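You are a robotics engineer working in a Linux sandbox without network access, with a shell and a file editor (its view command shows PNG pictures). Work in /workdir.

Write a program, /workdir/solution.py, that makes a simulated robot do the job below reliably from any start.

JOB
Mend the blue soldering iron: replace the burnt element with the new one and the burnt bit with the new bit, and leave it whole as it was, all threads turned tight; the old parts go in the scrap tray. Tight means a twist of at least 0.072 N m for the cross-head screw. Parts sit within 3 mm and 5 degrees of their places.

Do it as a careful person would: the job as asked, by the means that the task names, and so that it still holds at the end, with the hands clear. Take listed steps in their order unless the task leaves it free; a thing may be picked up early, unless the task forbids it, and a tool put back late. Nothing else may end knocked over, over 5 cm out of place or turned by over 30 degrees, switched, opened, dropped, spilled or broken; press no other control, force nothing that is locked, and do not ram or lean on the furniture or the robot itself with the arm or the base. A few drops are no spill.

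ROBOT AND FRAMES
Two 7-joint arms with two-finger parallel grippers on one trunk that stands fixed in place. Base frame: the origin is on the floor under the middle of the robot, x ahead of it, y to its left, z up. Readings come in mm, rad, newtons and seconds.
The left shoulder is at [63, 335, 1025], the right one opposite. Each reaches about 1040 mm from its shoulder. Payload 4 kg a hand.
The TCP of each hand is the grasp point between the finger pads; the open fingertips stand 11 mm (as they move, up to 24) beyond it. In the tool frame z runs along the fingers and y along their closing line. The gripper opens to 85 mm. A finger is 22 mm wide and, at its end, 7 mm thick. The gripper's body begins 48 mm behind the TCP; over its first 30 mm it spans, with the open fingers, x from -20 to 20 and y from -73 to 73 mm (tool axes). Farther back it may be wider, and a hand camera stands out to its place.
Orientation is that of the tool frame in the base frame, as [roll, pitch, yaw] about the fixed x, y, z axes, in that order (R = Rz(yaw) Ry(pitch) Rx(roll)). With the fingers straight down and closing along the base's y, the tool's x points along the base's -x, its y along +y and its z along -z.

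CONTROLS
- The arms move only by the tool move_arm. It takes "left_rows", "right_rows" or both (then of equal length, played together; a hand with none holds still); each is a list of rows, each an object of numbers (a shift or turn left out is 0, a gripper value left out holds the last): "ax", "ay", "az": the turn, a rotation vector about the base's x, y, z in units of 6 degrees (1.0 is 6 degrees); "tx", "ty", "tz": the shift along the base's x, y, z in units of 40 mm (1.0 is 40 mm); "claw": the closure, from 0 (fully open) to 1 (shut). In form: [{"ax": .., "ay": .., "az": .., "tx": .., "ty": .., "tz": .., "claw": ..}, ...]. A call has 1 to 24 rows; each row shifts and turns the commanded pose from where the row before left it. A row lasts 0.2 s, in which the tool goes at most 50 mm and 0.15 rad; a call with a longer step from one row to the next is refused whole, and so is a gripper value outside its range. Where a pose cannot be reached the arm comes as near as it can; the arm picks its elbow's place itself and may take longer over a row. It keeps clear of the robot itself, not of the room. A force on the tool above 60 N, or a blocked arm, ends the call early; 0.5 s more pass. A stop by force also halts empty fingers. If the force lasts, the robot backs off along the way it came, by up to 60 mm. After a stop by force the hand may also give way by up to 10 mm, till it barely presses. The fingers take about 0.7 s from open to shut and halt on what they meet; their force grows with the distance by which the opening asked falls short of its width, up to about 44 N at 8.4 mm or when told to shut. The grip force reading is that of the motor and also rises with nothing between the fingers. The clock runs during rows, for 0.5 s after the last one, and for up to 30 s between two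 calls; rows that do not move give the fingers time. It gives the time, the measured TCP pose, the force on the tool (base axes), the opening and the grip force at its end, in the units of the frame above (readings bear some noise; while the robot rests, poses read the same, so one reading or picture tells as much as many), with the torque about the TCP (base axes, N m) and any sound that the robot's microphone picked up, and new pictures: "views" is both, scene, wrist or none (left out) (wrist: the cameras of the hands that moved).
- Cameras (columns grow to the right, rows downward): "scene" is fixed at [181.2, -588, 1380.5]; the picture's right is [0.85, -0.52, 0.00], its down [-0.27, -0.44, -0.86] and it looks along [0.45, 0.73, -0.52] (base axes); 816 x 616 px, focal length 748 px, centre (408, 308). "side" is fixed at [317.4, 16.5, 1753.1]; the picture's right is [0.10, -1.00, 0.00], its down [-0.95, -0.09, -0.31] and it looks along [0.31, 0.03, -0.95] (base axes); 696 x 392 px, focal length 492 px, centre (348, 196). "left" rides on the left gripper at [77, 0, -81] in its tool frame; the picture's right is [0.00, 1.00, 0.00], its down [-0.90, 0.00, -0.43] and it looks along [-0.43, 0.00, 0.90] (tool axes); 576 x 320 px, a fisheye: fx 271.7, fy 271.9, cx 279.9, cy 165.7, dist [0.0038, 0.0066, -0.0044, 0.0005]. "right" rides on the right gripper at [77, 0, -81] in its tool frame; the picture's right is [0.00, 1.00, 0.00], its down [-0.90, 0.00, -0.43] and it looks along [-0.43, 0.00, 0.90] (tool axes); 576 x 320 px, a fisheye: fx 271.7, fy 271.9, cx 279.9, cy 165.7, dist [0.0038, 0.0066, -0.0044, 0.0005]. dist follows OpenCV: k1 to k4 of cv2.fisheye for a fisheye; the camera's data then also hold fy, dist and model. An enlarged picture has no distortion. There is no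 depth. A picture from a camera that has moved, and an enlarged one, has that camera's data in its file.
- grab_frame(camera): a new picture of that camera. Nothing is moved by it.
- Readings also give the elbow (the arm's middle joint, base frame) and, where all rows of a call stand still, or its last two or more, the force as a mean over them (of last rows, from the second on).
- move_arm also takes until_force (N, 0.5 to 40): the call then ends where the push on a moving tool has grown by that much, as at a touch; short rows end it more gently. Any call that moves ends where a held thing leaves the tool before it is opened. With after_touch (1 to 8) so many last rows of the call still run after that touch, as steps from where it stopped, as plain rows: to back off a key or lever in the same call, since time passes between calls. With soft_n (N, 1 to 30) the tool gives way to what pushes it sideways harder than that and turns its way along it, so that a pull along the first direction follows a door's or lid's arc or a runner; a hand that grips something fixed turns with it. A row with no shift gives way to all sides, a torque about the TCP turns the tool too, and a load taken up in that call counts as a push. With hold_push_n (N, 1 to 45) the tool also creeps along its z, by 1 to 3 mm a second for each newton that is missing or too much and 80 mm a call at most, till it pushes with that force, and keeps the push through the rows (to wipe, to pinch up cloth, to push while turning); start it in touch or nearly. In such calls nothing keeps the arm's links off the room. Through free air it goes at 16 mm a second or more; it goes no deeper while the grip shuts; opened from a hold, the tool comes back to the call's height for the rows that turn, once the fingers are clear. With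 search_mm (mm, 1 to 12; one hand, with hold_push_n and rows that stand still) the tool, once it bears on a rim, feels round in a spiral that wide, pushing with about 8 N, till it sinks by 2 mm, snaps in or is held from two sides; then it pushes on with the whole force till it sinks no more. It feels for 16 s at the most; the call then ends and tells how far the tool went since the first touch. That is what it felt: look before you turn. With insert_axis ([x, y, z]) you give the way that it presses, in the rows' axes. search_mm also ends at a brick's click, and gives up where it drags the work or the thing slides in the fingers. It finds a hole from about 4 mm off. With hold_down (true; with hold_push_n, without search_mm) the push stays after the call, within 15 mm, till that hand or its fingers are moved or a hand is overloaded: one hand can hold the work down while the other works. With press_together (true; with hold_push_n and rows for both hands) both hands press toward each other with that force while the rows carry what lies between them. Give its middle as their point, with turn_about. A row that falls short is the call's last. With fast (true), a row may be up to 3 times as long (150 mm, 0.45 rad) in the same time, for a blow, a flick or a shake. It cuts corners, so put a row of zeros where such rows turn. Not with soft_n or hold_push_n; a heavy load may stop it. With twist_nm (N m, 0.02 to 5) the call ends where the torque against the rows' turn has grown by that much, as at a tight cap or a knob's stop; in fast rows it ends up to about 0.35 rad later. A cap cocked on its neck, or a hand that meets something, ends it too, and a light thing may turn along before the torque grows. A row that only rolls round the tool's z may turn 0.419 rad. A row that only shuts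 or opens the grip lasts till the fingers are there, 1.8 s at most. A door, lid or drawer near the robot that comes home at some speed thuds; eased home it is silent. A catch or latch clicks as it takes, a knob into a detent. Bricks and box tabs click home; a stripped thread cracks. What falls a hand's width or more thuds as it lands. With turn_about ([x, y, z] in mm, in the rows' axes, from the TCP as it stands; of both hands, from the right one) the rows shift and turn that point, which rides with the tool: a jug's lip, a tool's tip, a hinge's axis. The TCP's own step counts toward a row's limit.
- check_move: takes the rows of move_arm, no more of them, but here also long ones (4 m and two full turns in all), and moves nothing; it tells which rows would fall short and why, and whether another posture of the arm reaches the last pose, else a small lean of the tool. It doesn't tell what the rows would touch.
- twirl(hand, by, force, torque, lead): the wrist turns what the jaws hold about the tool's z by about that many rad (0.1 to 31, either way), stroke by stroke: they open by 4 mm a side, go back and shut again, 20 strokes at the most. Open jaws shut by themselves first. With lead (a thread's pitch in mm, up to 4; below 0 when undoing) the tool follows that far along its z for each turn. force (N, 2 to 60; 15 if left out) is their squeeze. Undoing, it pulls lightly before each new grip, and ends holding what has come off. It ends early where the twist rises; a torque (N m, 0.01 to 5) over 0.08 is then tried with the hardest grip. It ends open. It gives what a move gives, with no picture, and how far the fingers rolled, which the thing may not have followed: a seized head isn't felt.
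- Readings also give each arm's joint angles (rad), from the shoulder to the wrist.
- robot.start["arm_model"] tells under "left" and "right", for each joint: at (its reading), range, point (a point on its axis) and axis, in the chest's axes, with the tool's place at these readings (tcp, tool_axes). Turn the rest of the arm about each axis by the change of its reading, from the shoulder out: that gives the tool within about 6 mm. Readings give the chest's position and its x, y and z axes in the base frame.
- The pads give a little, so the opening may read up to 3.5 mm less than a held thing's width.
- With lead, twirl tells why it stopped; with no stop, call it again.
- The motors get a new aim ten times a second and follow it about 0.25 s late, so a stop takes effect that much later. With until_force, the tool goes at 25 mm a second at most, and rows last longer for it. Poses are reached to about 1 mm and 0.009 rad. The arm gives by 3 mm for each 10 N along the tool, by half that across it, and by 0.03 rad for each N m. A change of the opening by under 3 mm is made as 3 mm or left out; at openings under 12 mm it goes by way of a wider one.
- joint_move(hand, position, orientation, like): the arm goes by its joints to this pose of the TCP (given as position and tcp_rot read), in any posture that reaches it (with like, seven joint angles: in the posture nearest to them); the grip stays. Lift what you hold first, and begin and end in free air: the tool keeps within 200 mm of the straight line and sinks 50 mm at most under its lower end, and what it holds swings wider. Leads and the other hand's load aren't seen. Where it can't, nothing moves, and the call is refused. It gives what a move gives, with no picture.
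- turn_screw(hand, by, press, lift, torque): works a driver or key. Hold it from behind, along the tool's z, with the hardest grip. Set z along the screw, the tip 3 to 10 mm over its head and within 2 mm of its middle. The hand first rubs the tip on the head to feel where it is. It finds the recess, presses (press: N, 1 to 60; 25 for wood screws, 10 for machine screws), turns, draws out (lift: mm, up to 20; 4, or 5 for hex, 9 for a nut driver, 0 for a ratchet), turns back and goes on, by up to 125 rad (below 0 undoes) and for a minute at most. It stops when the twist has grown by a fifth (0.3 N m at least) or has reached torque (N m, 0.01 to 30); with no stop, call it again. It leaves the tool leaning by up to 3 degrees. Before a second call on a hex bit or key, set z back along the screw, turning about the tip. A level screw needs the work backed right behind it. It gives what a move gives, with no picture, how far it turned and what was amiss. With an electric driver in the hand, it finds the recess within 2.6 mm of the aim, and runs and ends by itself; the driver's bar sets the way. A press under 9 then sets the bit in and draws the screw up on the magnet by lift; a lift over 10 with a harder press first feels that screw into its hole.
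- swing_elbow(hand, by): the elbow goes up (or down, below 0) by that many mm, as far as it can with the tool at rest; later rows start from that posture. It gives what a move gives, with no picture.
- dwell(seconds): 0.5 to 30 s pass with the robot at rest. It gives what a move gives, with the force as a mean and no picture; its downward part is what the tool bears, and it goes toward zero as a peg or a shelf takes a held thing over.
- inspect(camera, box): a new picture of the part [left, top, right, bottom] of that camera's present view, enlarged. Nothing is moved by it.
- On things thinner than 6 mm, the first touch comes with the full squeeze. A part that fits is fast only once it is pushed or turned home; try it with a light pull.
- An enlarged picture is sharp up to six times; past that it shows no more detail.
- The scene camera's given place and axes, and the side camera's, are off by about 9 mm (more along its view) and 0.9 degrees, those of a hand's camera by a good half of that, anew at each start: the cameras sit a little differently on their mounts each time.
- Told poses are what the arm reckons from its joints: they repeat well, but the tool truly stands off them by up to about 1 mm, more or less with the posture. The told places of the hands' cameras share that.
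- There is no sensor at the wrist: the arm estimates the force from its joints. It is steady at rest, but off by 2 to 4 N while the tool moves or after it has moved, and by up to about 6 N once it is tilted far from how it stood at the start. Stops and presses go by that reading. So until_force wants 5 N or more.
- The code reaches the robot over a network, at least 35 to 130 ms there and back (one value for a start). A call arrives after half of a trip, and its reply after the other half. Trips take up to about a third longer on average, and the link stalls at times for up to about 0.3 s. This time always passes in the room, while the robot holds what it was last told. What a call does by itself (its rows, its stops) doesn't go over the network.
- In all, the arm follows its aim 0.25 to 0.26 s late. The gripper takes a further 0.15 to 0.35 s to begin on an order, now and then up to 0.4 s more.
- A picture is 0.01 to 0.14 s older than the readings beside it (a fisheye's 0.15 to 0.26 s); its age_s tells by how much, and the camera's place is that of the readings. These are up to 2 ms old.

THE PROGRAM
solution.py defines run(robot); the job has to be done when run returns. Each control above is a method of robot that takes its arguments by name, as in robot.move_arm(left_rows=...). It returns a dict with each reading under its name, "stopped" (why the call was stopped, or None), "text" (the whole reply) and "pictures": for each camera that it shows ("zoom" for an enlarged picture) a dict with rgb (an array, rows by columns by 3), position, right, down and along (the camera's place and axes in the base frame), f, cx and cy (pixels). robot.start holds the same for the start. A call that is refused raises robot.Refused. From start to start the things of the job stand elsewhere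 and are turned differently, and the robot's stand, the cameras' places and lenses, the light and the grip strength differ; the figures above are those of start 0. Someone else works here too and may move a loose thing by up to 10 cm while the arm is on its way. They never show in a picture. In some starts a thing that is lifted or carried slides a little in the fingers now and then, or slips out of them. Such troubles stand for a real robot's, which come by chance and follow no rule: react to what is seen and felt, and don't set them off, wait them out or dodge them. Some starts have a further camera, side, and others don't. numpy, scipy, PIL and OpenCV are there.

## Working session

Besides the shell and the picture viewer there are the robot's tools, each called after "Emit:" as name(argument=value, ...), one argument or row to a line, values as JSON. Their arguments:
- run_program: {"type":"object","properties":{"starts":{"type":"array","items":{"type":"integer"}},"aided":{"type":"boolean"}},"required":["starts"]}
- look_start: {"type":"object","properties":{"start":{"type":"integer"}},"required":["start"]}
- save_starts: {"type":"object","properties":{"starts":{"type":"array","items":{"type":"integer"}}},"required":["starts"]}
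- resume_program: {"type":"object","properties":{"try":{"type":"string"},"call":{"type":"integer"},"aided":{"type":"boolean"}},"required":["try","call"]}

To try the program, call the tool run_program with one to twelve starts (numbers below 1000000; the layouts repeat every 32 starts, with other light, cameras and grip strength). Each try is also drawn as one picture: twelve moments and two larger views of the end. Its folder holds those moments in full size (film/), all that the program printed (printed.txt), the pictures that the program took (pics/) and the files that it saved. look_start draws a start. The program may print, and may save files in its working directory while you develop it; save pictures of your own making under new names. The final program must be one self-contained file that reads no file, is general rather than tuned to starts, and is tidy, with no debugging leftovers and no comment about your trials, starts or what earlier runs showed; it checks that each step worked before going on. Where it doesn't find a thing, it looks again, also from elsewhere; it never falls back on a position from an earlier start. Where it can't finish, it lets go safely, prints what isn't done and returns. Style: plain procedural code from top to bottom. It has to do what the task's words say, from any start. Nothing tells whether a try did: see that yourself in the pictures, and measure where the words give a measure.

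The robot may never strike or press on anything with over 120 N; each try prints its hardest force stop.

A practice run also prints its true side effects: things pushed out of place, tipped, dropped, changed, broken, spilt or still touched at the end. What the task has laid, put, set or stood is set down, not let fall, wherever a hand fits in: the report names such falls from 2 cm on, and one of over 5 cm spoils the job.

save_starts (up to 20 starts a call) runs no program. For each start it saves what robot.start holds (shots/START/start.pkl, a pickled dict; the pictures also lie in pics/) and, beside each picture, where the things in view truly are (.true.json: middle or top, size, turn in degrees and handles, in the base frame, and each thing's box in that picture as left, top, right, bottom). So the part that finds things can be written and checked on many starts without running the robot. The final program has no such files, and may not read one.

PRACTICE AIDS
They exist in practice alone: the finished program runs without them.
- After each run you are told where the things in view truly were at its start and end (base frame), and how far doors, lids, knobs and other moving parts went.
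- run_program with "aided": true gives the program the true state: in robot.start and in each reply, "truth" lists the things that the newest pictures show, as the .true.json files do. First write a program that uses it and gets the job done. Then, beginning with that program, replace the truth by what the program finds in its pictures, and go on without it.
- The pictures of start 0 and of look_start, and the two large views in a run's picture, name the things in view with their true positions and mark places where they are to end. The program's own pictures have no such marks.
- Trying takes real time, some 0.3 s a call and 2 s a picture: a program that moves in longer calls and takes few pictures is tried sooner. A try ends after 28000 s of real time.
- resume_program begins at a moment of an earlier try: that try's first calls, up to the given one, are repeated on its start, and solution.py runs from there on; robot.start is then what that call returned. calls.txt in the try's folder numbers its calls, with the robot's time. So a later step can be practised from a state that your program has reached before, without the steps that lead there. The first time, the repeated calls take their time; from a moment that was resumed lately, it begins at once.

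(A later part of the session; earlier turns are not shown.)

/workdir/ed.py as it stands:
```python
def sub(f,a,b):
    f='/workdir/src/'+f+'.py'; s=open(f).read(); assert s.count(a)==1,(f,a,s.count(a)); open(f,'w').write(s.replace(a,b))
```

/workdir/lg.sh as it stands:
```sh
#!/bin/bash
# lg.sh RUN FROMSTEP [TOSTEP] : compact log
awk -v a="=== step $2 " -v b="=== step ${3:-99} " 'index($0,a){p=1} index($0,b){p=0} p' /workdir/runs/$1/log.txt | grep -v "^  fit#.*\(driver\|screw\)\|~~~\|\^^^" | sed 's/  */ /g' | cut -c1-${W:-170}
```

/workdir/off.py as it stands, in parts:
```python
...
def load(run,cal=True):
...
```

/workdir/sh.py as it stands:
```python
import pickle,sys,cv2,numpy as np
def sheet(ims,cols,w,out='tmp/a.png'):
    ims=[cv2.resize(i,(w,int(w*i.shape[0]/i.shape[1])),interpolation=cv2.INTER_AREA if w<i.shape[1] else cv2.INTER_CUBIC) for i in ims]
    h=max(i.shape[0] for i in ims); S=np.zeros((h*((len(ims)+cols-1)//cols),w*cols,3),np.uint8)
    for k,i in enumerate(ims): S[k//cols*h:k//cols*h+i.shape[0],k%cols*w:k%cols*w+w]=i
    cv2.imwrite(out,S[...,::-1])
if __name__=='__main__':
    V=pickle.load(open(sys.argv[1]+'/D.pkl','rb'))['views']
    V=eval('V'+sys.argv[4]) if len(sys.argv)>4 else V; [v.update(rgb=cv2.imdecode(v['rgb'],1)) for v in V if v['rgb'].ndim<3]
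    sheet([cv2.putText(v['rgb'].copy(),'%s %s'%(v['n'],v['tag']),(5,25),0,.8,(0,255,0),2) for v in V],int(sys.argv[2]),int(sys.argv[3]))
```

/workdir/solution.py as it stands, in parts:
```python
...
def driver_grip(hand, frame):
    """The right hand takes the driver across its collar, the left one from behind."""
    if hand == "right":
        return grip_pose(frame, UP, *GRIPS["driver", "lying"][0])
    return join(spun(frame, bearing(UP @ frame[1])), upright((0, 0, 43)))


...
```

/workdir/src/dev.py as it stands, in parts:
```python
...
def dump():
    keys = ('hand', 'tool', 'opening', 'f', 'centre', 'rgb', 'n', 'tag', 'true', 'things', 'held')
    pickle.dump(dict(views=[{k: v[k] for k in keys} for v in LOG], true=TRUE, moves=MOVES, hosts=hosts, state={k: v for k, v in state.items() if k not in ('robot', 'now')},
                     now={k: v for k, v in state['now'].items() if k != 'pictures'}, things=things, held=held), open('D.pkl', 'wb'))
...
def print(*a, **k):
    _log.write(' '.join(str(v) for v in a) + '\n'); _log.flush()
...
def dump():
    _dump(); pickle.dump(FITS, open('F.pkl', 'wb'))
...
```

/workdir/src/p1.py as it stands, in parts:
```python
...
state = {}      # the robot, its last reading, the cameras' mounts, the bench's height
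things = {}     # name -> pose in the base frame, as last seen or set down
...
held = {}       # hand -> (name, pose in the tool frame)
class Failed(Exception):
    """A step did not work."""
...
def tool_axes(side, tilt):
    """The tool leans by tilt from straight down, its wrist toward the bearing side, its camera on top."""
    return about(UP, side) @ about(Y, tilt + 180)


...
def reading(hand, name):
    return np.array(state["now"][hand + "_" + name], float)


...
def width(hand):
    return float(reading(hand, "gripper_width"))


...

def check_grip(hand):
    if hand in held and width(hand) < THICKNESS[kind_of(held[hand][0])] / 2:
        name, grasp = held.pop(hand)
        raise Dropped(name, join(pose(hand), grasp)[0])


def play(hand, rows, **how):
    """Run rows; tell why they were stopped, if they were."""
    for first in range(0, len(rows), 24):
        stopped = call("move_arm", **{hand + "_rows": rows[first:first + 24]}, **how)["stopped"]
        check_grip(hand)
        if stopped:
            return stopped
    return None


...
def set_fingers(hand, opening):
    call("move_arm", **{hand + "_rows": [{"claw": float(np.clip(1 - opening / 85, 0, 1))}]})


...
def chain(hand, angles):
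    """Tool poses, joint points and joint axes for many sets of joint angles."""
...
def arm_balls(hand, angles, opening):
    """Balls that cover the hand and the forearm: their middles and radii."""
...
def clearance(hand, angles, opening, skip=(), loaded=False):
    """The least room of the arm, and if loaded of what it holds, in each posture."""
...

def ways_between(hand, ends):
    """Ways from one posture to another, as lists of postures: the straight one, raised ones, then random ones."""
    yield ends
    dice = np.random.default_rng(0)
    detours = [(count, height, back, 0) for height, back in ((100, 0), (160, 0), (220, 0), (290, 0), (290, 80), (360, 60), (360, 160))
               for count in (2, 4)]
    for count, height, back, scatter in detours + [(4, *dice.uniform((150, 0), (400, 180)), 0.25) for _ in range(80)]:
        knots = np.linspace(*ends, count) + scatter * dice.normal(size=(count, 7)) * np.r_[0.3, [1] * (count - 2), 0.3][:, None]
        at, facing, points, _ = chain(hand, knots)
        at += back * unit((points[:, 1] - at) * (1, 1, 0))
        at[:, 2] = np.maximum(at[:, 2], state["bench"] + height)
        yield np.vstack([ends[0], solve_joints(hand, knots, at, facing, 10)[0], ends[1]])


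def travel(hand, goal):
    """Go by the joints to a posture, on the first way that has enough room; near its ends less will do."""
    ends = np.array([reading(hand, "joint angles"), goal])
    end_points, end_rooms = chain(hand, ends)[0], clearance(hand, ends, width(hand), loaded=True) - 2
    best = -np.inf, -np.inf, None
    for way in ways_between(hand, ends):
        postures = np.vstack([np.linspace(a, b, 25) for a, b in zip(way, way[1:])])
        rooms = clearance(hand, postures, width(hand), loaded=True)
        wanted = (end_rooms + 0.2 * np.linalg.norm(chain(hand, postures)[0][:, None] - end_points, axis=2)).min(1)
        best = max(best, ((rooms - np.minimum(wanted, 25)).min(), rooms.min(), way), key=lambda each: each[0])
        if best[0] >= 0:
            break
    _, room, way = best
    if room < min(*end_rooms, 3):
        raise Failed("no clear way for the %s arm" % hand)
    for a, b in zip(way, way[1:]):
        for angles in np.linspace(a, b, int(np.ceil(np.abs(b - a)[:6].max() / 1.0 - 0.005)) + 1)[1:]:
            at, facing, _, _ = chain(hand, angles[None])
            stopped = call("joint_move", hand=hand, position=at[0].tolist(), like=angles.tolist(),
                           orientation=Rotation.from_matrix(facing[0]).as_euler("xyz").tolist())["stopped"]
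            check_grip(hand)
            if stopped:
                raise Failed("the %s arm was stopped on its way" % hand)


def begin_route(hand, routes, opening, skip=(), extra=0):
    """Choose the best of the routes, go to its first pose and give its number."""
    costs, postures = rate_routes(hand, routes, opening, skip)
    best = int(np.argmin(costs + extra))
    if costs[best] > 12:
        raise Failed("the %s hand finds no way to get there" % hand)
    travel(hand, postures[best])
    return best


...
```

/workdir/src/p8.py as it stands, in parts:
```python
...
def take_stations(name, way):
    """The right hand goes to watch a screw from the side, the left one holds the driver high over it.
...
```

```bash
cd /workdir && cat > t_ref.py <<'EOF'
exec(open('/workdir/off.py').read())
for p in ('p7','p8','p9'): exec(open(f'/workdir/src/{p}.py').read())
V,D=load('025_start3',False); things.update(D['things']); held.update(D['held'])
for m in D['moves'][-3:]: print(m[:3], m[3]['left_joint angles'], m[3]['right_joint angles'], m[3]['left_position'], m[3]['right_position'])
# replan from the posture before the last joint_move
state['now'].update(D['moves'][-2][3])
legs=[]
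def call(name,**a): print(name,a['hand'],np.round(a['like'],2),np.round(a['position'])); legs.append((a['hand'],np.array(a['like']))); return {'stopped':None}
start=reading('right','joint angles')
try: take_stations('third screw',1)
except Exception as e: print(e)
L=[start]+[q for h,q in legs if h=='right']
for a,b in zip(L,L[1:]):
    P=np.linspace(a,b,11); print(clearance('right',P,width('right'),loaded=True).round())
    m,r=arm_balls('right',P,width('right')); t,tr=arm_balls('left',reading('left','joint angles')[None],width('left'))
    print('  arm-arm',(np.linalg.norm(m[:,:,None]-t[0],axis=-1)-r[:,None]-tr).min((1,2)).round())
    print('  tcp',chain('right',P)[0][::5].round())
pickle.dump((reading('left','joint angles'),L),open('tmp/ref3.pkl','wb'))
V,D=load('025_start1',False); things.update(D['things']); held.update(D['held'])
for m in D['moves'][-5:]: print(m[:3], m[3]['left_joint angles'], m[3]['right_joint angles'], m[3]['left_position'], m[3]['right_position'])
EOF
python t_ref.py
```

```text
(276, 'move_arm', 612.9) [0.297, 0.894, -0.749, 0.543, 0.681, 1.693, 2.58] [-0.138, 0.988, -0.337, 1.895, 1.08, -0.977, -0.113] [657.3, 50.5, 1065.5] [640.8, -27.8, 905.5]
(278, 'move_arm', 616.4) [0.297, 0.726, -0.742, 0.646, 0.698, 1.642, 2.534] [-0.14, 0.988, -0.337, 1.895, 1.08, -0.977, -0.112] [638.0, 50.9, 1145.9] [640.8, -27.8, 905.4]
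(279, 'joint_move', 618.6) [0.297, 0.724, -0.742, 0.648, 0.7, 1.642, 2.532] [-0.29, 0.614, -0.403, 2.129, 1.173, -0.958, -0.3] [637.9, 50.6, 1146.3] [570.3, -65.9, 1029.9]
joint_move right [-0.29  0.61 -0.4   2.13  1.18 -0.96 -0.31] [ 571.  -66. 1030.]
joint_move right [ 0.02  0.94 -0.52  2.11  0.44 -1.37  0.22] [ 619.   27. 1030.]
joint_move right [ 0.29  1.02 -0.73  2.06 -0.24 -1.65  0.44] [ 619.   53. 1030.]
joint_move right [ 0.5   0.93 -1.03  1.96 -1.02 -1.83  0.79] [ 533.   40. 1030.]
joint_move right [ 0.57  1.22 -0.84  1.71 -0.81 -1.74  0.75] [595.  89. 906.]
joint_move left [ 0.11  0.51 -0.83  1.06  0.6   1.49  2.43] [ 567.   86. 1146.]
joint_move left [ 0.41  0.45 -0.12  1.1   0.17  1.44  2.13] [ 555.  108. 1109.]
joint_move left [ 0.71  0.38  0.58  1.15 -0.26  1.39  1.82] [ 570.  134. 1147.]
joint_move left [ 0.58  0.61  0.54  0.77 -0.35  1.54  1.81] [ 644.  105. 1147.]
[ 57.  68.  80.  93. 101. 109. 119. 126. 125. 126. 127.]
  arm-arm [152. 147. 144. 142. 142. 143. 139. 135. 131. 129. 126.]
  tcp [[ 641.  -29.  906.]
 [ 612.  -49.  976.]
 [ 571.  -66. 1030.]]
[127. 117. 107.  99.  93.  87.  83.  81.  81.  76.  67.]
  arm-arm [126. 109.  94.  82.  73.  66.  63.  64.  68.  74.  79.]
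  tcp [[ 571.  -66. 1030.]
 [ 594.   -1. 1052.]
 [ 619.   27. 1030.]]
[67. 67. 68. 67. 64. 63. 63. 64. 63. 61. 59.]
  arm-arm [79. 72. 67. 64. 61. 61. 61. 63. 66. 69. 74.]
  tcp [[ 619.   27. 1030.]
 [ 629.   46. 1043.]
 [ 619.   53. 1030.]]
[59. 64. 63. 58. 55. 53. 52. 53. 56. 60. 65.]
  arm-arm [74. 71. 69. 68. 65. 63. 62. 63. 66. 70. 75.]
  tcp [[ 619.   53. 1030.]
 [ 592.   47. 1039.]
 [ 533.   40. 1030.]]
[65. 68. 74. 80. 89. 83. 78. 67. 55. 46. 36.]
  arm-arm [ 75.  78.  84.  90.  99. 109. 119. 131. 137. 142. 147.]
  tcp [[ 533.   40. 1030.]
 [ 567.   67.  970.]
 [ 595.   89.  906.]]
(145, 'joint_move', 324.2) [0.096, 0.412, -0.534, 1.079, 0.232, 1.548, 1.972] [0.016, -0.089, 0.346, 1.716, -0.03, 1.34, 0.333] [528.6, 129.1, 1147.9] [379.8, -430.2, 1120.4]
(146, 'move_arm', 324.9) [0.096, 0.412, -0.534, 1.077, 0.232, 1.548, 1.972] [0.016, -0.087, 0.346, 1.714, -0.03, 1.34, 0.333] [528.6, 129.1, 1147.9] [380.0, -430.5, 1120.2]
(147, 'joint_move', 326.5) [-0.002, 0.257, -0.553, 1.285, 0.154, 1.484, 2.007] [0.016, -0.087, 0.346, 1.714, -0.03, 1.342, 0.333] [474.6, 153.5, 1148.3] [380.0, -430.4, 1120.2]
(148, 'joint_move', 329.5) [-0.059, 0.407, -0.525, 1.454, 0.536, 0.712, 1.367] [0.016, -0.087, 0.346, 1.714, -0.03, 1.34, 0.333] [684.7, 172.5, 1099.9] [380.0, -430.4, 1120.2]
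(149, 'joint_move', 333.0) [-0.147, 0.408, -0.531, 1.578, 1.279, 0.164, 0.443] [0.016, -0.087, 0.344, 1.714, -0.03, 1.34, 0.333] [759.1, 158.8, 1173.8] [380.1, -430.2, 1120.2]
```

```bash
cd /workdir && cat src/p1.py > solution.py && cat >> solution.py <<'EOF'
np.set_printoptions(precision=2, suppress=True, linewidth=200)
def jm(hand, q, tag=''):
    q=np.array(q,float); at, facing, _, _ = chain(hand, q[None])
    try:
        r=call("joint_move", hand=hand, position=at[0].tolist(), like=q.tolist(), orientation=Rotation.from_matrix(facing[0]).as_euler("xyz").tolist())
        print(tag,hand,q,'ok',reading(hand,'joint angles'),r['stopped']); return True
    except state['robot'].Refused as e:
        print(tag,hand,q,'REFUSED',e); return False
def run(robot):
    state.update(robot=robot, now=robot.start, arms=robot.start["arm_model"], bench=745.0)
    RP=[0.016, -0.087, 0.346, 1.714, -0.03, 1.342, 0.333]; LP=[0.096, 0.412, -0.534, 1.077, 0.232, 1.548, 1.972]
    L=[0.297, 0.724, -0.742, 0.648, 0.7, 1.642, 2.532]
    A=np.array([-0.29, 0.614, -0.403, 2.129, 1.173, -0.958, -0.3]); B=np.array([0.02,0.94,-0.52,2.11,0.44,-1.37,0.22]); C=np.array([0.29,1.02,-0.73,2.06,-0.24,-1.65,0.44])
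    L0=reading('left','joint angles'); L0[0]=1.0
    jm('right',RP); jm('right',[-0.2,0.1,0,1.9,0.8,0.3,0]); jm('right',A,'A'); jm('left',L,'L')
    for f in (1,.75,.5,.25):
        if jm('right',A+f*(B-A),'f%.2f'%f): break
    jm('right',A,'A'); jm('left',L0,'L0')
    jm('right',B,'B free'); jm('right',C,'C free'); jm('right',B,'B free')
    for f in (.25,.5,.75,1): jm('left',L0+f*(L-L0),'Lf%.2f'%f)
    jm('left',L0,'L0'); jm('right',A); jm('right',[-0.2,0.1,0,1.9,0.8,0.3,0]); jm('right',RP)
    P=np.array([[-0.059, 0.407, -0.525, 1.454, 0.536, 0.712, 1.367],[-0.147, 0.408, -0.531, 1.578, 1.279, 0.164, 0.443]])
    jm('left',LP); jm('left',P[0]); jm('left',P[1])
    D=P[1]-P[0]
    for f in (1,.75,.5,.25):
        if jm('left',P[1]+f*D,'g%.2f'%f): break
EOF
python - <<'EOF'
exec(open('/workdir/off.py').read())
for p in ('p7','p8','p9'): exec(open(f'/workdir/src/{p}.py').read())
V,D=load('025_start1',False); things.update(D['things']); held.update(D['held'])
state['now'].update(D['moves'][-4][3])
def call(name,**a): print(name,a['hand'],np.round(a['like'],3).tolist(),np.round(a['position'])); return {'stopped':None}
meeting=(np.array([450, 30, state["bench"] + 220]), tool_axes(90, 88))
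begin_route('left', [[driver_grip('left', meeting)]], width('left'))
EOF
```

```text
joint_move left [-0.006, 0.255, -0.561, 1.287, 0.155, 1.481, 2.004] [ 474.  153. 1148.]
joint_move left [-0.083, 0.412, -0.564, 1.455, 0.567, 0.718, 1.345] [ 684.  173. 1100.]
joint_move left [-0.136, 0.408, -0.521, 1.581, 1.327, 0.166, 0.391] [ 759.  158. 1173.]
joint_move left [-0.189, 0.403, -0.478, 1.707, 2.086, -0.386, -0.562] [ 660.   78. 1100.]
joint_move left [-0.28, 0.542, -0.348, 2.16, 1.648, -1.372, -0.473] [ 405.   27. 1100.]
joint_move left [-0.137, 0.96, -0.311, 2.03, 1.575, -1.279, -0.17] [450. -13. 959.]
```

```bash
cd /workdir && sed -i 's/    D=P\[1\]-P\[0\]/    D=np.array([-0.189, 0.403, -0.478, 1.707, 2.086, -0.386, -0.562])-P[1]/' solution.py && cat >> solution.py <<'EOF'
    for f in (.5,.75,1): jm('left',P[1]+f*D,'h%.2f'%f)
EOF
tail -5 solution.py
```

```text
    jm('left',LP); jm('left',P[0]); jm('left',P[1])
    D=np.array([-0.189, 0.403, -0.478, 1.707, 2.086, -0.386, -0.562])-P[1]
    for f in (1,.75,.5,.25):
        if jm('left',P[1]+f*D,'g%.2f'%f): break
    for f in (.5,.75,1): jm('left',P[1]+f*D,'h%.2f'%f)
```

Emit:
run_program(
  starts=[3],
)

```text
start 3: the program ran to its end; ended at 72 s after 26 calls; force stops 0; side effects: none; picture: runs/026_start3/film.png
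truly, at the start (base frame, mm): new element middle [550.0, 232.0, 789.0], turned -80.0 degrees; new bit middle [683.0, 296.0, 777.0], turned -83.0 degrees; cross-head screw middle [686.0, 89.0, 882.0], turned -90.0 degrees; cross-head screw middle [653.0, 70.0, 882.0], turned -90.0 degrees; burnt element middle [675.0, 70.0, 918.0], turned -90.0 degrees; burnt bit middle [675.0, 70.0, 977.0], turned -90.0 degrees; iron scrap top [730.0, -316.0, 744.0], turned -81.0 degrees; cross screwdriver middle [540.0, -126.0, 755.0], turned 65.0 degrees
truly, at the end (base frame, mm): new element middle [550.0, 232.0, 789.0], turned -80.0 degrees; new bit middle [683.0, 296.0, 777.0], turned -83.0 degrees; cross-head screw middle [686.0, 51.0, 882.0], turned -90.0 degrees; cross-head screw middle [686.0, 89.0, 882.0], turned -90.0 degrees; cross-head screw middle [653.0, 70.0, 882.0], turned -90.0 degrees; burnt element middle [675.0, 70.0, 918.0], turned -90.0 degrees; burnt bit middle [675.0, 70.0, 977.0], turned -90.0 degrees; iron scrap top [730.0, -316.0, 744.0], turned -81.0 degrees; screw block middle [717.0, -123.0, 751.0], turned -70.0 degrees; cross screwdriver middle [540.0, -126.0, 755.0], turned 65.0 degrees; white mains cord middle [842.0, 242.0, 745.0]; spares block middle [678.0, 341.0, 751.0], turned -83.0 degrees
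0.61 -0.4   2.13  1.17 -0.96 -0.3 ] ok [-0.29  0.61 -0.4   2.13  1.17 -0.96 -0.3 ] None
L left [ 0.3   0.72 -0.74  0.65  0.7   1.64  2.53] ok [ 0.3   0.73 -0.75  0.64  0.71  1.65  2.53] None
f1.00 right [ 0.02  0.94 -0.52  2.11  0.44 -1.37  0.22] REFUSED it found no way there; nothing moved
f0.75 right [-0.06  0.86 -0.49  2.11  0.62 -1.27  0.09] ok [-0.05  0.85 -0.48  2.12  0.62 -1.27  0.08] None
A right [-0.29  0.61 -0.4   2.13  1.17 -0.96 -0.3 ] ok [-0.28  0.61 -0.4   2.13  1.16 -0.96 -0.29] None
L0 left [ 1.    0.07 -0.04  1.25  0.    1.81  2.58] ok [ 0.95  0.08 -0.1   1.25  0.01  1.81  2.58] None
B free right [ 0.02  0.94 -0.52  2.11  0.44 -1.37  0.22] REFUSED it found no way there; nothing moved
C free right [ 0.29  1.02 -0.73  2.06 -0.24 -1.65  0.44] ok [ 0.31  1.   -0.69  2.06 -0.25 -1.64  0.41] None
B free right [ 0.02  0.94 -0.52  2.11  0.44 -1.37  0.22] ok [ 0.02  0.94 -0.52  2.11  0.44 -1.37  0.22] None
Lf0.25 left [ 0.82  0.24 -0.21  1.1   0.18  1.77  2.57] ok [ 0.81  0.24 -0.23  1.1   0.18  1.77  2.56] None
Lf0.50 left [ 0.65  0.4  -0.39  0.95  0.35  1.73  2.56] ok [ 0.64  0.41 -0.4   0.94  0.35  1.74  2.56] None
Lf0.75 left [ 0.47  0.56 -0.57  0.8   0.53  1.68  2.54] ok [ 0.47  0.56 -0.56  0.8   0.52  1.68  2.55] None
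Lf1.00 left [ 0.3   0.72 -0.74  0.65  0.7   1.64  2.53] ok [ 0.29  0.73 -0.75  0.64  0.71  1.65  2.54] None
L0 left [ 1.    0.07 -0.04  1.25  0.    1.81  2.58] ok [ 0.96  0.07 -0.08  1.25  0.    1.81  2.58] None
 right [-0.29  0.61 -0.4   2.13  1.17 -0.96 -0.3 ] ok [-0.29  0.62 -0.4   2.13  1.18 -0.96 -0.3 ] None
 right [-0.2  0.1  0.   1.9  0.8  0.3  0. ] ok [-0.23  0.1  -0.03  1.9   0.78  0.3   0.02] None
 right [ 0.02 -0.09  0.35  1.71 -0.03  1.34  0.33] ok [-0.05 -0.09  0.28  1.71 -0.04  1.34  0.34] None
 left [ 0.1   0.41 -0.53  1.08  0.23  1.55  1.97] ok [ 0.09  0.41 -0.53  1.07  0.23  1.55  1.97] None
 left [-0.06  0.41 -0.53  1.45  0.54  0.71  1.37] ok [-0.05  0.41 -0.52  1.45  0.53  0.72  1.37] None
 left [-0.15  0.41 -0.53  1.58  1.28  0.16  0.44] ok [-0.15  0.41 -0.54  1.58  1.31  0.17  0.42] None
g1.00 left [-0.19  0.4  -0.48  1.71  2.09 -0.39 -0.56] ok [-0.18  0.4  -0.47  1.71  2.06 -0.39 -0.54] None
h0.50 left [-0.17  0.41 -0.5   1.64  1.68 -0.11 -0.06] ok [-0.14  0.4  -0.47  1.64  1.63 -0.12 -0.02] None
h0.75 left [-0.18  0.4  -0.49  1.67  1.88 -0.25 -0.31] ok [-0.2   0.41 -0.53  1.68  1.9  -0.23 -0.32] None
h1.00 left [-0.19  0.4  -0.48  1.71  2.09 -0.39 -0.56] ok [-0.18  0.4  -0.47  1.71  2.08 -0.39 -0.56] None
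```

```bash
cd /workdir && cat t_refit.py vf.py; grep -n "fit#" runs/025_start0/log.txt | tail -9 | cut -c1-150; grep -n "fit#" runs/025_start5/log.txt | tail -9 | cut -c1-150
```

```text
# refit logged fits with the present code
exec(open('/workdir/off.py').read())
run=sys.argv[1]; V,D=load(run,False); F=pickle.load(open(f'runs/{run}/F.pkl','rb')); N={v['n']:v for v in V}
for k in eval(sys.argv[2]):
    ns,tools,parts,spread,(fr,q),th,he=F[k]; v=dict(N[ns[0]]); v['tool']=tools[0]; things.clear(); things.update(th); things.update({n:f for n,f in he.values()})
    o=parts[0][1]; f=lambda fr:'%s %s'%(np.round((fr[0]-o[0])@o[1],1),np.round(np.degrees(turn_between(o[1],fr[1]))@o[1],1))
    out=''
    for sp in [spread]+(eval(sys.argv[3]) if len(sys.argv)>3 else []):
        g,r=refine([v],parts,sp); out+=' | %.2f %s'%(r,f(g))
    print(k,[p[0] for p in parts[:2]],'%.2f'%q,f(fr),out)
# usage: vf.py run cols width fitnumbers...   draws fits
exec(open('/workdir/off.py').read())
run=sys.argv[1]; V,D=load(run,False); F=pickle.load(open(f'runs/{run}/F.pkl','rb')); N={v['n']:v for v in V}
ims=[]
for k in sys.argv[4:]:
    ns,tools,parts,spread,(fr,q),th,he=F[int(k)]
    v=dict(N[ns[0]]); v['tool']=tools[0]
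    im=draw(v,[p for p in carried(parts,fr) if p[0]!='pivot'],spacing=3)
    ims.append(cv2.putText(im,'#%s q%.2f'%(k,q),(5,25),0,.8,(0,255,0),2))
sheet(ims,int(sys.argv[2]),int(sys.argv[3]),os.environ.get('OUT','tmp/a.png'))
116:  fit#58 v [188] ['pivot', 'driver'] q 0.59 d [ 1.45  0.   -1.15] [-0.    1.34  0.  ]
117:  fit#59 v [188] ['pivot', 'driver'] q 0.59 d [ 1.39  0.   -1.17] [-0.    1.37  0.  ]
118:  fit#60 v [188] ['screw'] q 0.58 d [ 0.18 -0.03  0.07] [ 0.  0. -0.]
121:  fit#61 v [195] ['pivot', 'driver'] q 0.58 d [0.3  0.   0.37] [-0.    0.06  0.  ]
122:  fit#62 v [195] ['pivot', 'driver'] q 0.58 d [0.33 0.   0.37] [-0.    0.04  0.  ]
123:  fit#63 v [195] ['screw'] q 0.58 d [ 0.14 -0.03 -0.05] [ 0.  0. -0.]
126:  fit#64 v [204] ['pivot', 'driver'] q 0.60 d [-0.18  0.   -0.26] [-0.   -0.03  0.  ]
127:  fit#65 v [204] ['pivot', 'driver'] q 0.60 d [-0.2   0.   -0.26] [-0.   -0.02  0.  ]
128:  fit#66 v [204] ['screw'] q 0.14 d [-0.09  0.02  0.03] [-0. -0. -0.]
294:  fit#172 v [454] ['pivot', 'driver'] q 0.66 d [-0.02 -0.   -0.19] [0.   0.08 0.  ]
295:  fit#173 v [454] ['pivot', 'driver'] q 0.65 d [-0.08 -0.   -0.2 ] [-0.    0.11 -0.  ]
296:  fit#174 v [454] ['screw'] q 0.61 d [0.04 0.07 0.62] [-0.  0.  0.]
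299:  fit#175 v [461] ['pivot', 'driver'] q 0.64 d [-0.22  0.    0.36] [-0.   -0.06 -0.  ]
300:  fit#176 v [461] ['pivot', 'driver'] q 0.64 d [-0.26  0.    0.36] [-0.   -0.04 -0.  ]
301:  fit#177 v [461] ['screw'] q 0.35 d [0.01 0.13 0.23] [-0.  0. -0.]
304:  fit#178 v [468] ['pivot', 'driver'] q 0.63 d [-0.13  0.    0.09] [-0.   -0.03 -0.  ]
305:  fit#179 v [468] ['pivot', 'driver'] q 0.61 d [-0.17  0.    0.09] [-0.   -0.01 -0.  ]
306:  fit#180 v [468] ['screw'] q 0.29 d [-0.01  0.12 -0.06] [-0. -0.  0.]
```

```bash
cd /workdir && python t_refit.py 025_start0 "[48,54,60,63,66]" "[(0.6,0.6,1,3,3,0),(1,1,1,5,5,0),(0.3,0.3,1,4,4,0)]"; python t_refit.py 025_start5 "[171,174,177,180]" "[(0.6,0.6,1,3,3,0),(1,1,1,5,5,0),(0.3,0.3,1,4,4,0)]"
```

```text
48 ['screw'] 0.54 [ 0.1 -0.   0.4] [-0.  0.  0.]  | 0.54 [ 0.1 -0.   0.4] [-0.  0.  0.] | 0.58 [0.1 0.1 0.3] [-0.7  0.7 -0. ] | 0.55 [0.1 0.2 0.2] [-1.1  0.8 -0. ] | 0.55 [0.  0.  0.3] [-1.  1. -0.]
54 ['screw'] 0.53 [ 0.1 -0.   0. ] [ 0.  0. -0.]  | 0.54 [ 0.1 -0.   0. ] [0. 0. 0.] | 0.57 [0.1 0.  0. ] [-0.1  0.5 -0. ] | 0.52 [0.1 0.2 0.2] [-1.1  0.9 -0. ] | 0.57 [0. 0. 0.] [-0.2  0.8  0. ]
60 ['screw'] 0.58 [ 0.2 -0.   0.1] [ 0.  0. -0.]  | 0.57 [ 0.2 -0.   0. ] [ 0.  0. -0.] | 0.62 [ 0.1 -0.  -0. ] [ 0.2  0.6 -0. ] | 0.64 [ 0.1  0.  -0. ] [ 0.5  0.6 -0. ] | 0.67 [ 0. -0. -0.] [ 0.4  0.9 -0. ]
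63 ['screw'] 0.58 [ 0.1 -0.  -0.1] [ 0.  0. -0.]  | 0.62 [ 0.1 -0.  -0.1] [ 0.  0. -0.] | 0.64 [ 0.1 -0.  -0.1] [ 0.1  0.5 -0. ] | 0.57 [0.1 0.1 0.1] [-0.8  0.6  0. ] | 0.62 [ 0.  -0.  -0.1] [ 0.1  0.7 -0. ]
66 ['screw'] 0.14 [-0.1  0.   0. ] [-0. -0. -0.]  | 0.17 [-0.1  0.   0. ] [-0. -0. -0.] | 0.56 [-0.3  0.1  0.2] [-0.6 -0.8 -0. ] | 0.52 [-0.4  0.2  0.1] [-1.  -0.2 -0. ] | 0.53 [-0.1  0.   0.1] [-1.  -1.7  0. ]
171 ['screw'] 0.60 [0.  0.1 0.5] [-0.  0.  0.]  | 0.60 [0.  0.1 0.5] [-0.  0. -0.] | 0.61 [0.1 0.1 0.4] [-0.1  0.5 -0. ] | 0.64 [0.2 0.1 0.3] [ 0.   0.8 -0. ] | 0.61 [0.  0.  0.4] [-0.2  0.8  0. ]
174 ['screw'] 0.61 [0.  0.1 0.6] [-0.  0.  0.]  | 0.61 [0.  0.1 0.6] [-0.  0.  0.] | 0.62 [0.1 0.1 0.5] [0.1 0.6 0. ] | 0.63 [0.3 0.1 0.4] [ 0.2  1.  -0. ] | 0.61 [0.  0.  0.5] [-0.2  1.   0. ]
177 ['screw'] 0.35 [0.  0.1 0.2] [-0.  0. -0.]  | 0.34 [0.  0.1 0.2] [-0.  0. -0.] | 0.64 [0.  0.3 0.2] [-0.6  0.1  0. ] | 0.62 [0.1 0.4 0.1] [-0.2  0.1  0. ] | 0.58 [0.  0.1 0.2] [-1.2  0.1 -0. ]
180 ['screw'] 0.29 [-0.   0.1 -0.1] [-0. -0.  0.]  | 0.29 [-0.   0.1 -0.1] [-0. -0.  0.] | 0.61 [-0.   0.3 -0.1] [-0.8 -0.3  0. ] | 0.65 [ 0.   0.4 -0.1] [-0.4 -0.5  0. ] | 0.55 [-0.   0.1 -0.1] [-1.5 -0.5  0. ]
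```

```bash
cd /workdir && grep -h "STOP\|TEXT" runs/*/log.txt runs/*/printed.txt 2>/dev/null | sed 's/[0-9.-]\+/N/g' | sort | uniq -c | sort -rn | cut -c1-260 | head -40; W=170 ./lg.sh 023_start2 3 | head -150
```

```text
     53    TEXT move_arm ["right joints allow a turn about the tool's z of: [N, N]"]
     12    STOP N move_arm stopped in row N (right hand): TOUCH
      3    STOP move_arm stopped in row N (right hand): the force on the tool changed by as much as was asked; the commanded pose now lies on the row's line, as far along as t
      2    TEXT move_arm ["right joints allow a turn about the tool's z of: [N, N]", 'the right tool went since the first touch: [N, N, N]']
      2    TEXT move_arm ["left joints allow a turn about the tool's z of: [N, N]"]
      2    STOP N move_arm stopped in row N (right hand): the force on the tool changed by as much as was asked; the commanded pose now l
      2    STOP N move_arm stopped in row N (right hand): the force on the tool changed by as much as was asked; the commanded pose now 
      1 STOP stopped in row N (right hand): the force on the tool changed by as much as was asked; the commanded pose now lies on the row's line, as far along as the tool got
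      1    STOP move_arm stopped in row N (right hand): the held thing left the tool; the commanded pose is now the measured one
      1    STOP move_arm stopped in row N (right hand): it sank and bears again, or is held from two sides; the commanded pose is now the measured one
      1    STOP N move_arm stopped in row N (left hand): TOUCH
      1    STOP N joint_move stopped (right hand): the held thing left the tool
=== step 3 taking out the first screw call 378 t 980.3 real 2275
>take (first screw,(<[ 736.3 -114.9 753.1] z[-0. 0. 1.]>)) c 378 t 980.3
 choose_grip -> (right,(74,11.50,(-11.70,0,22.10))) 
 fit#96 v [384] ['iron', 'element'] q 0.79 d [-1.37 0.77 3.13] [-0. -0. -0.13]
 fit#97 v [384] ['screw'] q 0.57 d [ 0.21 -0.1 -0.11] [-0.12 0.22 0. ]
 grip_and_lift -> True w 8.8 F [-0.2 -3.9 -2.2]
take -> right 
>deliver c 389 t 1004.6
 fit#98 v [393] ['rack'] q 0.92 d [ 0.22 0.36 -0.47] [-0. -0. 0.15]
 search rack (<[ 738. -175. 740.3] z[0. 0. 1.]>,0.92)
 fit#99 v [394] ['pivot', 'screw'] q 0.45 d [ 1.4 0.07 -0.26] [-0.05 -2.38 -0.24]
 STOP 399 move_arm stopped in row 8 (right hand): TOUCH
 lower_into -> True foot-goal [0.66 0.55 0.9 ] F [-0.2 -3.6 -0.9] TRUE [739.0, -114.0, 762.0] [752.0, 771.0] tilt 3 yaw 8.0
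deliver -> <[ 736.6 -115.1 752.7] z[0. 0. 1.]> 
fit#100 v [402] ['rack', 'screw'] q 0.85 d [-0.23 0.27 -0.04] [ 0. -0. -0.27]
search rack (<[ 738.4 -174.8 740.1] z[-0. 0. 1.]>,0.85)
fit#101 v [402] ['screw'] q 0.46 d [-0.22 0.47 0.22] [-0.77 -0.71 -0. ]
=== step 4 taking out the second screw call 405 t 1038.0 real 2344
>take (second screw,(<[ 737.7 -144.8 752.6] z[-0. 0. 1.]>)) c 405 t 1038.0
 choose_grip -> (right,(74,11.50,(-11.70,0,22.10))) 
 fit#102 v [409] ['iron', 'element'] q 0.80 d [ 0.61 -0.37 0.31] [-0. 0. -0.69]
 fit#103 v [409] ['screw'] q 0.61 d [-0.12 0.05 -0.41] [-0.57 -0.58 0. ]
 grip_and_lift -> True w 8.8 F [-1. -0.9 -2.2]
take -> right 
>deliver c 414 t 1056.2
 fit#104 v [416] ['rack', 'screw'] q 0.70 d [ 0.03 0.9 -0.13] [ 0. 0. -0.09]
 search rack (<[ 737.8 -109.5 740.6] z[ 0. -0. 1.]>,0.23)
 fit#105 v [417] ['pivot', 'screw'] q 0.46 d [-0.49 -0.12 0.51] [ 0.08 -3.17 0.17]
 STOP 424 move_arm stopped in row 8 (right hand): TOUCH
 lower_into -> True foot-goal [ 0.92 -0.28 0.57] F [-3. -2.5 4.7] TRUE [740.0, -145.0, 763.0] [754.0, 773.0] tilt 3 yaw -48.0
deliver -> <[ 738.7 -144.8 752.5] z[-0. 0. 1.]> 
fit#106 v [428] ['rack', 'screw'] q 0.71 d [-1.65 1.51 0.29] [-0. 0. -0.55]
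search rack (<[ 740.7 -164.3 740.1] z[-0. 0. 1.]>,0.61)
fit#107 v [428] ['screw'] q 0.45 d [ 0.3 0.13 -0.38] [ 0.06 -0.07 -0. ]
=== step 5 taking out the third screw call 430 t 1084.2 real 2405
>take (third screw,(<[ 740.7 -173.1 752.8] z[-0. -0. 1.]>)) c 430 t 1084.2
 choose_grip -> (left,(74,11.50,(-11.70,0,22.10))) 
 fit#108 v [434] ['iron', 'element'] q 0.80 d [ 0.71 -0.35 -0.53] [-0. -0. 0.38]
 fit#109 v [434] ['screw'] q 0.59 d [-0.24 0.01 -0.02] [-0.02 -0.07 -0. ]
 grip_and_lift -> True w 8.8 F [ 0.7 -1.8 0.1]
take -> left 
>deliver c 440 t 1102.6
 fit#110 v [444] ['rack', 'screw'] q 0.78 d [ 0.14 1. -0.36] [-0. -0. -0.04]
 search rack (<[ 741.7 -172.9 740.2] z[0. 0. 1.]>,0.73)
 fit#111 v [445] ['pivot', 'screw'] q 0.64 d [-1.31 0.12 2.32] [ 0.06 -0.59 -0.26]
 lower_into -> True foot-goal [ 0.09 0.88 -2.01] F [ 1.3 -0.8 2.5] TRUE [741.0, -171.0, 762.0] [752.0, 771.0] tilt 0 yaw 178.0
deliver -> <[ 741.7 -173.3 752.4] z[-0. 0. 1.]> 
fit#112 v [453] ['rack', 'screw'] q 0.60 d [-2.15 0.25 0.63] [ 0. -0. 0.05]
search rack (<[ 742. -171.8 740.3] z[0. 0. 1.]>,0.63)
fit#113 v [453] ['screw'] q 0.46 d [-0.26 0.14 -1.07] [ 0.22 -0.21 0. ]
=== step 6 scrapping the burnt element call 455 t 1130.3 real 2467
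>take (old element,(<[ 650.5 -364.2 782.3] z[ 0.95 -0.21 -0.23]>,<[ 744.6 -384.6 782.3] z[-0.95 0.21 -0.23]>)) c 455 t 1130.3
 choose_grip -> (right,(80,65,(0,0,15))) 
 fit#114 v [459] ['iron', 'element'] q 0.86 d [-1.06 0.13 0.65] [ 0. -0. 0.03]
 fit#115 v [459] ['element'] q 0.85 d [ 0.01 -0.2 0.34] [ 0.23 -0.06 -0.26]
 grip_and_lift -> True w 18.0 F [ 0.3 -2.8 -3.2]
take -> right 
>deliver c 465 t 1151.0
 fit#116 v [470] ['tray', 'bit'] q 0.46 d [-1.37 -1.33 0.13] [-0. -0. 1.65]
 search tray (<[ 691.4 -397.4 736.9] z[ 0. -0. 1.]>,0.76)
 fit#117 v [471] ['pivot', 'element'] q 0.55 d [-2.18 -0.03 1.53] [-0.33 0.62 0.1 ]
 STOP 473 move_arm stopped in row 11 (right hand): TOUCH
deliver -> <[ 741.3 -392.4 782.4] z[-0.96 0.18 -0.23]> 
fit#118 v [476] ['tray', 'bit'] q 0.40 d [ 1.53 0.82 -0.05] [-0. 0. 0.06]
search tray (<[ 693.1 -396.8 736.8] z[0. 0. 1.]>,0.46)
>hunt (old element,[ 741.32 -392.44 782.43]) c 476 t 1175.4
 search element (<[ 779.5 -393.7 775.5] z[-0.93 0.16 -0.32]>,0.49)
 search element (<[ 494.3 -246.8 775.6] z[-0.73 -0.65 -0.22]>,0.43)
 search element (<[ 740.2 -389. 775. ] z[-0.96 0.14 -0.24]>,0.68)
=== step 7 fitting the new element call 492 t 1238.3 real 2595
>take (new element,(<[624.2 19.7 870.3] z[-0. 0. 1.]>)) c 492 t 1238.3
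 choose_grip -> (left,(70,32,(0,0,15))) 
 fit#119 v [496] ['element'] q 0.13 d [1.78 0.99 0.29] [ 0. -0. -9.44]
 search element (<[420.1 149.6 774.3] z[ 0.89 -0.29 -0.34]>,0.33)
 >hunt (new element,[526.83 129.61 738.92]) c 496 t 1247.0
 search element (<[423.8 151.7 772.5] z[ 0.94 -0.22 -0.26]>,0.61)
 choose_grip -> (left,(75,32,(0,0,15))) 
 fit#120 v [510] ['element'] q 0.65 d [0.24 1.24 0.31] [-0.6 -0.73 -1.13]
 search element (<[423.3 153. 771.5] z[ 0.95 -0.21 -0.22]>,0.66)
 fit#121 v [510] ['element'] q 0.65 d [-0. 0. -0.] [0. 0. 0.]
 grip_and_lift -> True w 18.0 F [ 0.2 0.1 -2.8]
take -> left 
>deliver c 516 t 1300.6
 fit#122 v [522] ['iron'] q 0.77 d [ 0.91 -0.03 -1.36] [-0. -0. 0.16]
 fit#123 v [523] ['pivot', 'element'] q 0.72 d [-0.74 0.02 0.46] [ 0.18 1.19 -0.19]
 lower_into -> True foot-goal [ 0.55 -0.77 0.24] F [-0.5 2. 6.1] TRUE [625.0, 19.0, 919.0] [869.0, 969.0] tilt 1 yaw 30.0
deliver -> <[625.1 19.7 869. ] z[-0. 0. 1.]> 
fit#124 v [531] ['iron', 'element'] q 0.79 d [-0.52 -0.12 0.72] [-0. 0. -0.38]
fit#125 v [531] ['element'] q 0.82 d [ 0.05 -0.08 -0.05] [-0.11 -0.22 0.07]
=== step 8 putting in the third screw call 534 t 1341.4 real 2714
>take (third screw,(<[635.7 38.6 877.7] z[-0. 0. 1.]>)) c 534 t 1341.4
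 choose_grip -> (left,(74,11.50,(-11.70,0,22.10))) 
 fit#126 v [538] ['rack', 'screw'] q 0.68 d [ 0.67 -0.14 -0.17] [-0. 0. -0.12]
 search rack (<[ 741.8 -171.8 740.4] z[ 0. -0. 1.]>,0.68)
 fit#127 v [538] ['screw'] q 0.51 d [-0.04 -0.13 -0.42] [ 0.78 0.06 -0. ]
 grip_and_lift -> True w 9.2 F [-0.5 -1.2 -1.6]
take -> left 
>deliver c 545 t 1364.5
 fit#128 v [548] ['iron', 'element'] q 0.45 d [ 0.41 -0.16 -0.15] [0. 0. 0.03]
 fit#129 v [549] ['pivot', 'screw'] q 0.59 d [0.51 0.14 2.19] [ 0.01 1.51 -0.34]
 STOP 556 move_arm stopped in row 6 (left hand): TOUCH
 lower_into -> True foot-goal [-0.19 -0.45 -1.32] F [ 1.2 -1.7 2.6] TRUE [636.0, 39.0, 887.0] [877.0, 896.0] tilt 0 yaw 152.0
deliver -> <[636.1 38.4 877.6] z[-0. 0. 1.]> 
fit#130 v [559] ['iron', 'element'] q 0.76 d [ 0.16 -0.01 0.28] [0. 0. 0.28]
fit#131 v [559] ['screw'] q 0.64 d [-0.35 -0.02 -0.87] [0.74 0.87 0. ]
=== step 9 putting in the second screw call 561 t 1392.3 real 2791
>take (second screw,(<[636.2 0.4 877.8] z[-0. 0. 1.]>)) c 561 t 1392.3
 choose_grip -> (right,(74,11.50,(-11.70,0,22.10))) 
 fit#132 v [566] ['rack', 'screw'] q 0.85 d [ 2.17 -3.76 -0.09] [ 0. 0. -0.32]
 search rack (<[ 738.1 -174. 740.3] z[-0. -0. 1.]>,0.84)
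 fit#133 v [566] ['screw'] q 0.52 d [ 0.06 -0.38 0.59] [ 0.09 -0.13 0. ]
 grip_and_lift -> True w 8.8 F [ 0.4 -2.9 -2.4]
take -> right 
>deliver c 573 t 1417.0
Traceback (most recent call last):
 File "solution.py", line 1329, in run
 step(*args)
 File "solution.py", line 1186, in carry
 goal = deliver(hand, host, seats, depth)
 File "solution.py", line 1269, in g
 try: r = f(*a, **k)
 File "solution.py", line 977, in deliver
 number, spin = choices[begin_route(hand, routes, OPENING[kind])]
 File "solution.py", line 1295, in begin_route
 try: return _begin(hand, routes, opening, skip, extra)
 File "solution.py", line 312, in begin_route
 travel(hand, postures[best])
 File "solution.py", line 295, in travel
 raise Failed("no clear way for the %s arm" % hand)
<run_path>.Failed: no clear way for the right arm
```

```bash
cd /workdir && python - <<'EOF'
from ed import sub
sub('p1','''def check_grip(hand):
    if hand in held and width(hand)''','''def check_grip(hand, stopped=None):
    if hand in held and "left the tool" in (stopped or ""):
        set_fingers(hand, 0)
    if hand in held and width(hand)''')
sub('p1','''**how)["stopped"]
        check_grip(hand)
''','''**how)["stopped"]
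        check_grip(hand, stopped)
''')
sub('p1','''def ways_between(hand, ends):
    """Ways from one posture to another, as lists of postures: the straight one, raised ones, then random ones."""
    yield ends
    dice = np.random.default_rng(0)
    detours = [(count, height, back, 0) for height, back in ((100, 0), (160, 0), (220, 0), (290, 0), (290, 80), (360, 60), (360, 160))
               for count in (2, 4)]
    for count, height, back, scatter in detours + [(4, *dice.uniform((150, 0), (400, 180)), 0.25) for _ in range(80)]:
''','''def ways_between(hand, ends, attempt):
    """Ways from one posture to another, as lists of postures: the straight one, raised ones, then random ones."""
    if attempt < 2:
        yield ends
    dice = np.random.default_rng(attempt)
    raised = (100, 0), (160, 0), (220, 0), (290, 0), (290, 80), (360, 60), (360, 160)
    detours = [(count, height, back, 0) for height, back in raised[2 * max(attempt - 1, 0):] for count in (2, 4)]
    for count, height, back, scatter in detours + [(4, *dice.uniform((150, 0), (400, 180)), 0.25) for _ in range(80)]:
''')
s=open('src/p1.py').read()
a=s.index('def travel(hand, goal):'); b=s.index('def begin_route(')
s=s[:a]+'''def plan_way(hand, goal, attempt):
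    """Postures up to the goal on the first way that has enough room; near its ends less will do."""
    ends = np.array([reading(hand, "joint angles"), goal])
    end_points, end_rooms = chain(hand, ends)[0], clearance(hand, ends, width(hand), loaded=True) - 2
    best = -np.inf, -np.inf, None
    for way in ways_between(hand, ends, attempt):
        postures = np.vstack([np.linspace(a, b, 25) for a, b in zip(way, way[1:])])
        rooms = clearance(hand, postures, width(hand), loaded=True)
        wanted = (end_rooms + 0.2 * np.linalg.norm(chain(hand, postures)[0][:, None] - end_points, axis=2)).min(1)
        best = max(best, ((rooms - np.minimum(wanted, 25)).min(), rooms.min(), way), key=lambda each: each[0])
        if best[0] >= 0:
            break
    _, room, way = best
    if room < min(*end_rooms, 3):
        return []
    stride = 1 / (1 + attempt % 2)
    return [angles for a, b in zip(way, way[1:])
            for angles in np.linspace(a, b, int(np.ceil(np.abs(b - a)[:6].max() / stride - 0.005)) + 1)[1:]]


def joint_step(hand, angles):
    """Go by the joints to a posture nearby; tell whether the arm got there."""
    at, facing, _, _ = chain(hand, angles[None])
    try:
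        stopped = call("joint_move", hand=hand, position=at[0].tolist(), like=angles.tolist(),
                       orientation=Rotation.from_matrix(facing[0]).as_euler("xyz").tolist())["stopped"]
    except state["robot"].Refused:
        return False
    check_grip(hand, stopped)
    return not stopped


def travel(hand, goal):
    """Go to a posture, on another way if need be; tell whether the arm got there."""
    for attempt in range(5):
        if np.abs(reading(hand, "joint angles") - goal).max() < 0.005:
            return True
        way = plan_way(hand, goal, attempt)
        if way and all(joint_step(hand, angles) for angles in way):
            return True
    return False


'''+s[b:]
open('src/p1.py','w').write(s)
sub('p1','''    best = int(np.argmin(costs + extra))
    if costs[best] > 12:
        raise Failed("the %s hand finds no way to get there" % hand)
    travel(hand, postures[best])
    return best
''','''    for best in np.argsort(costs + extra)[:3]:
        if costs[best] < 12 and travel(hand, postures[best]):
            return best
    raise Failed("the %s hand finds no way to get there" % hand)
''')
EOF
grep -l "left the tool" runs/*/log.txt runs/*/printed.txt
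```

```text
runs/018_start0/log.txt
runs/025_start3/log.txt
```

```bash
cd /workdir && grep -B12 -A14 "left the tool" runs/025_start3/log.txt | cut -c1-170
```

```text
 fit#5 v [54] ['tray'] q 0.95 d [1.3  0.3  0.41] [-0.    0.    0.08]
 search tray (<[ 731.7 -315.6  740.4] z[-0.  0.  1.]>,0.95)
confirm (right,tray) -> True 
=== step 2 undoing the screws call 56 t 149.0 real 248
>take (driver) c 56 t 149.0
 choose_grip  -> (right,(90,86,(0,0,13))) 
  fit#6 v [59] ['driver'] q 0.59 d [-0.58  0.54  0.59] [-0.27 -0.18  0.  ]
  search driver (<[ 496.4 -219.5  757.2] z[ 0.43  0.9  -0.03]>,0.58)
 confirm (right,driver,0) -> True 
 grip_and_lift  -> True w 27.2 F [-0.4 -1.2 -1.9]
take  -> right 
>pass_driver (right) c 65 t 162.2
   STOP 67 joint_move stopped (right hand): the held thing left the tool
>hunt (driver,[ 465.18 -189.18  794.71]) c 67 t 166.4
 search driver (<[ 478.1 -200.3  758. ] z[ 0.62  0.78 -0.04]>,0.69)
>take (driver) c 77 t 195.4
 choose_grip  -> (right,(90,86,(0,0,13))) 
  fit#7 v [80] ['driver'] q 0.63 d [0.05 0.43 0.34] [-0.02  0.9   0.03]
  search driver (<[ 477.9 -199.4  757.2] z[ 0.63  0.78 -0.04]>,0.63)
 confirm (right,driver,0) -> True 
 grip_and_lift  -> True w 27.6 F [-0.6 -0.4 -1.2]
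take  -> right 
>pass_driver (right) c 85 t 208.8
 fit#8 v [88] ['pivot', 'driver'] q 0.51 d [-0.36  0.09  0.81] [ 0.   -0.06  0.09]
 fit#9 v [88] ['pivot', 'driver'] q 0.65 d [-1.76 -0.04  3.35] [-0.01 -2.8   0.1 ]
 fit#10 v [91] ['driver'] q 0.54 d [-0.99 -0.44  0.76] [-0.19 -0.3  -0.  ]
>drive (first screw,1) c 97 t 233.1
```

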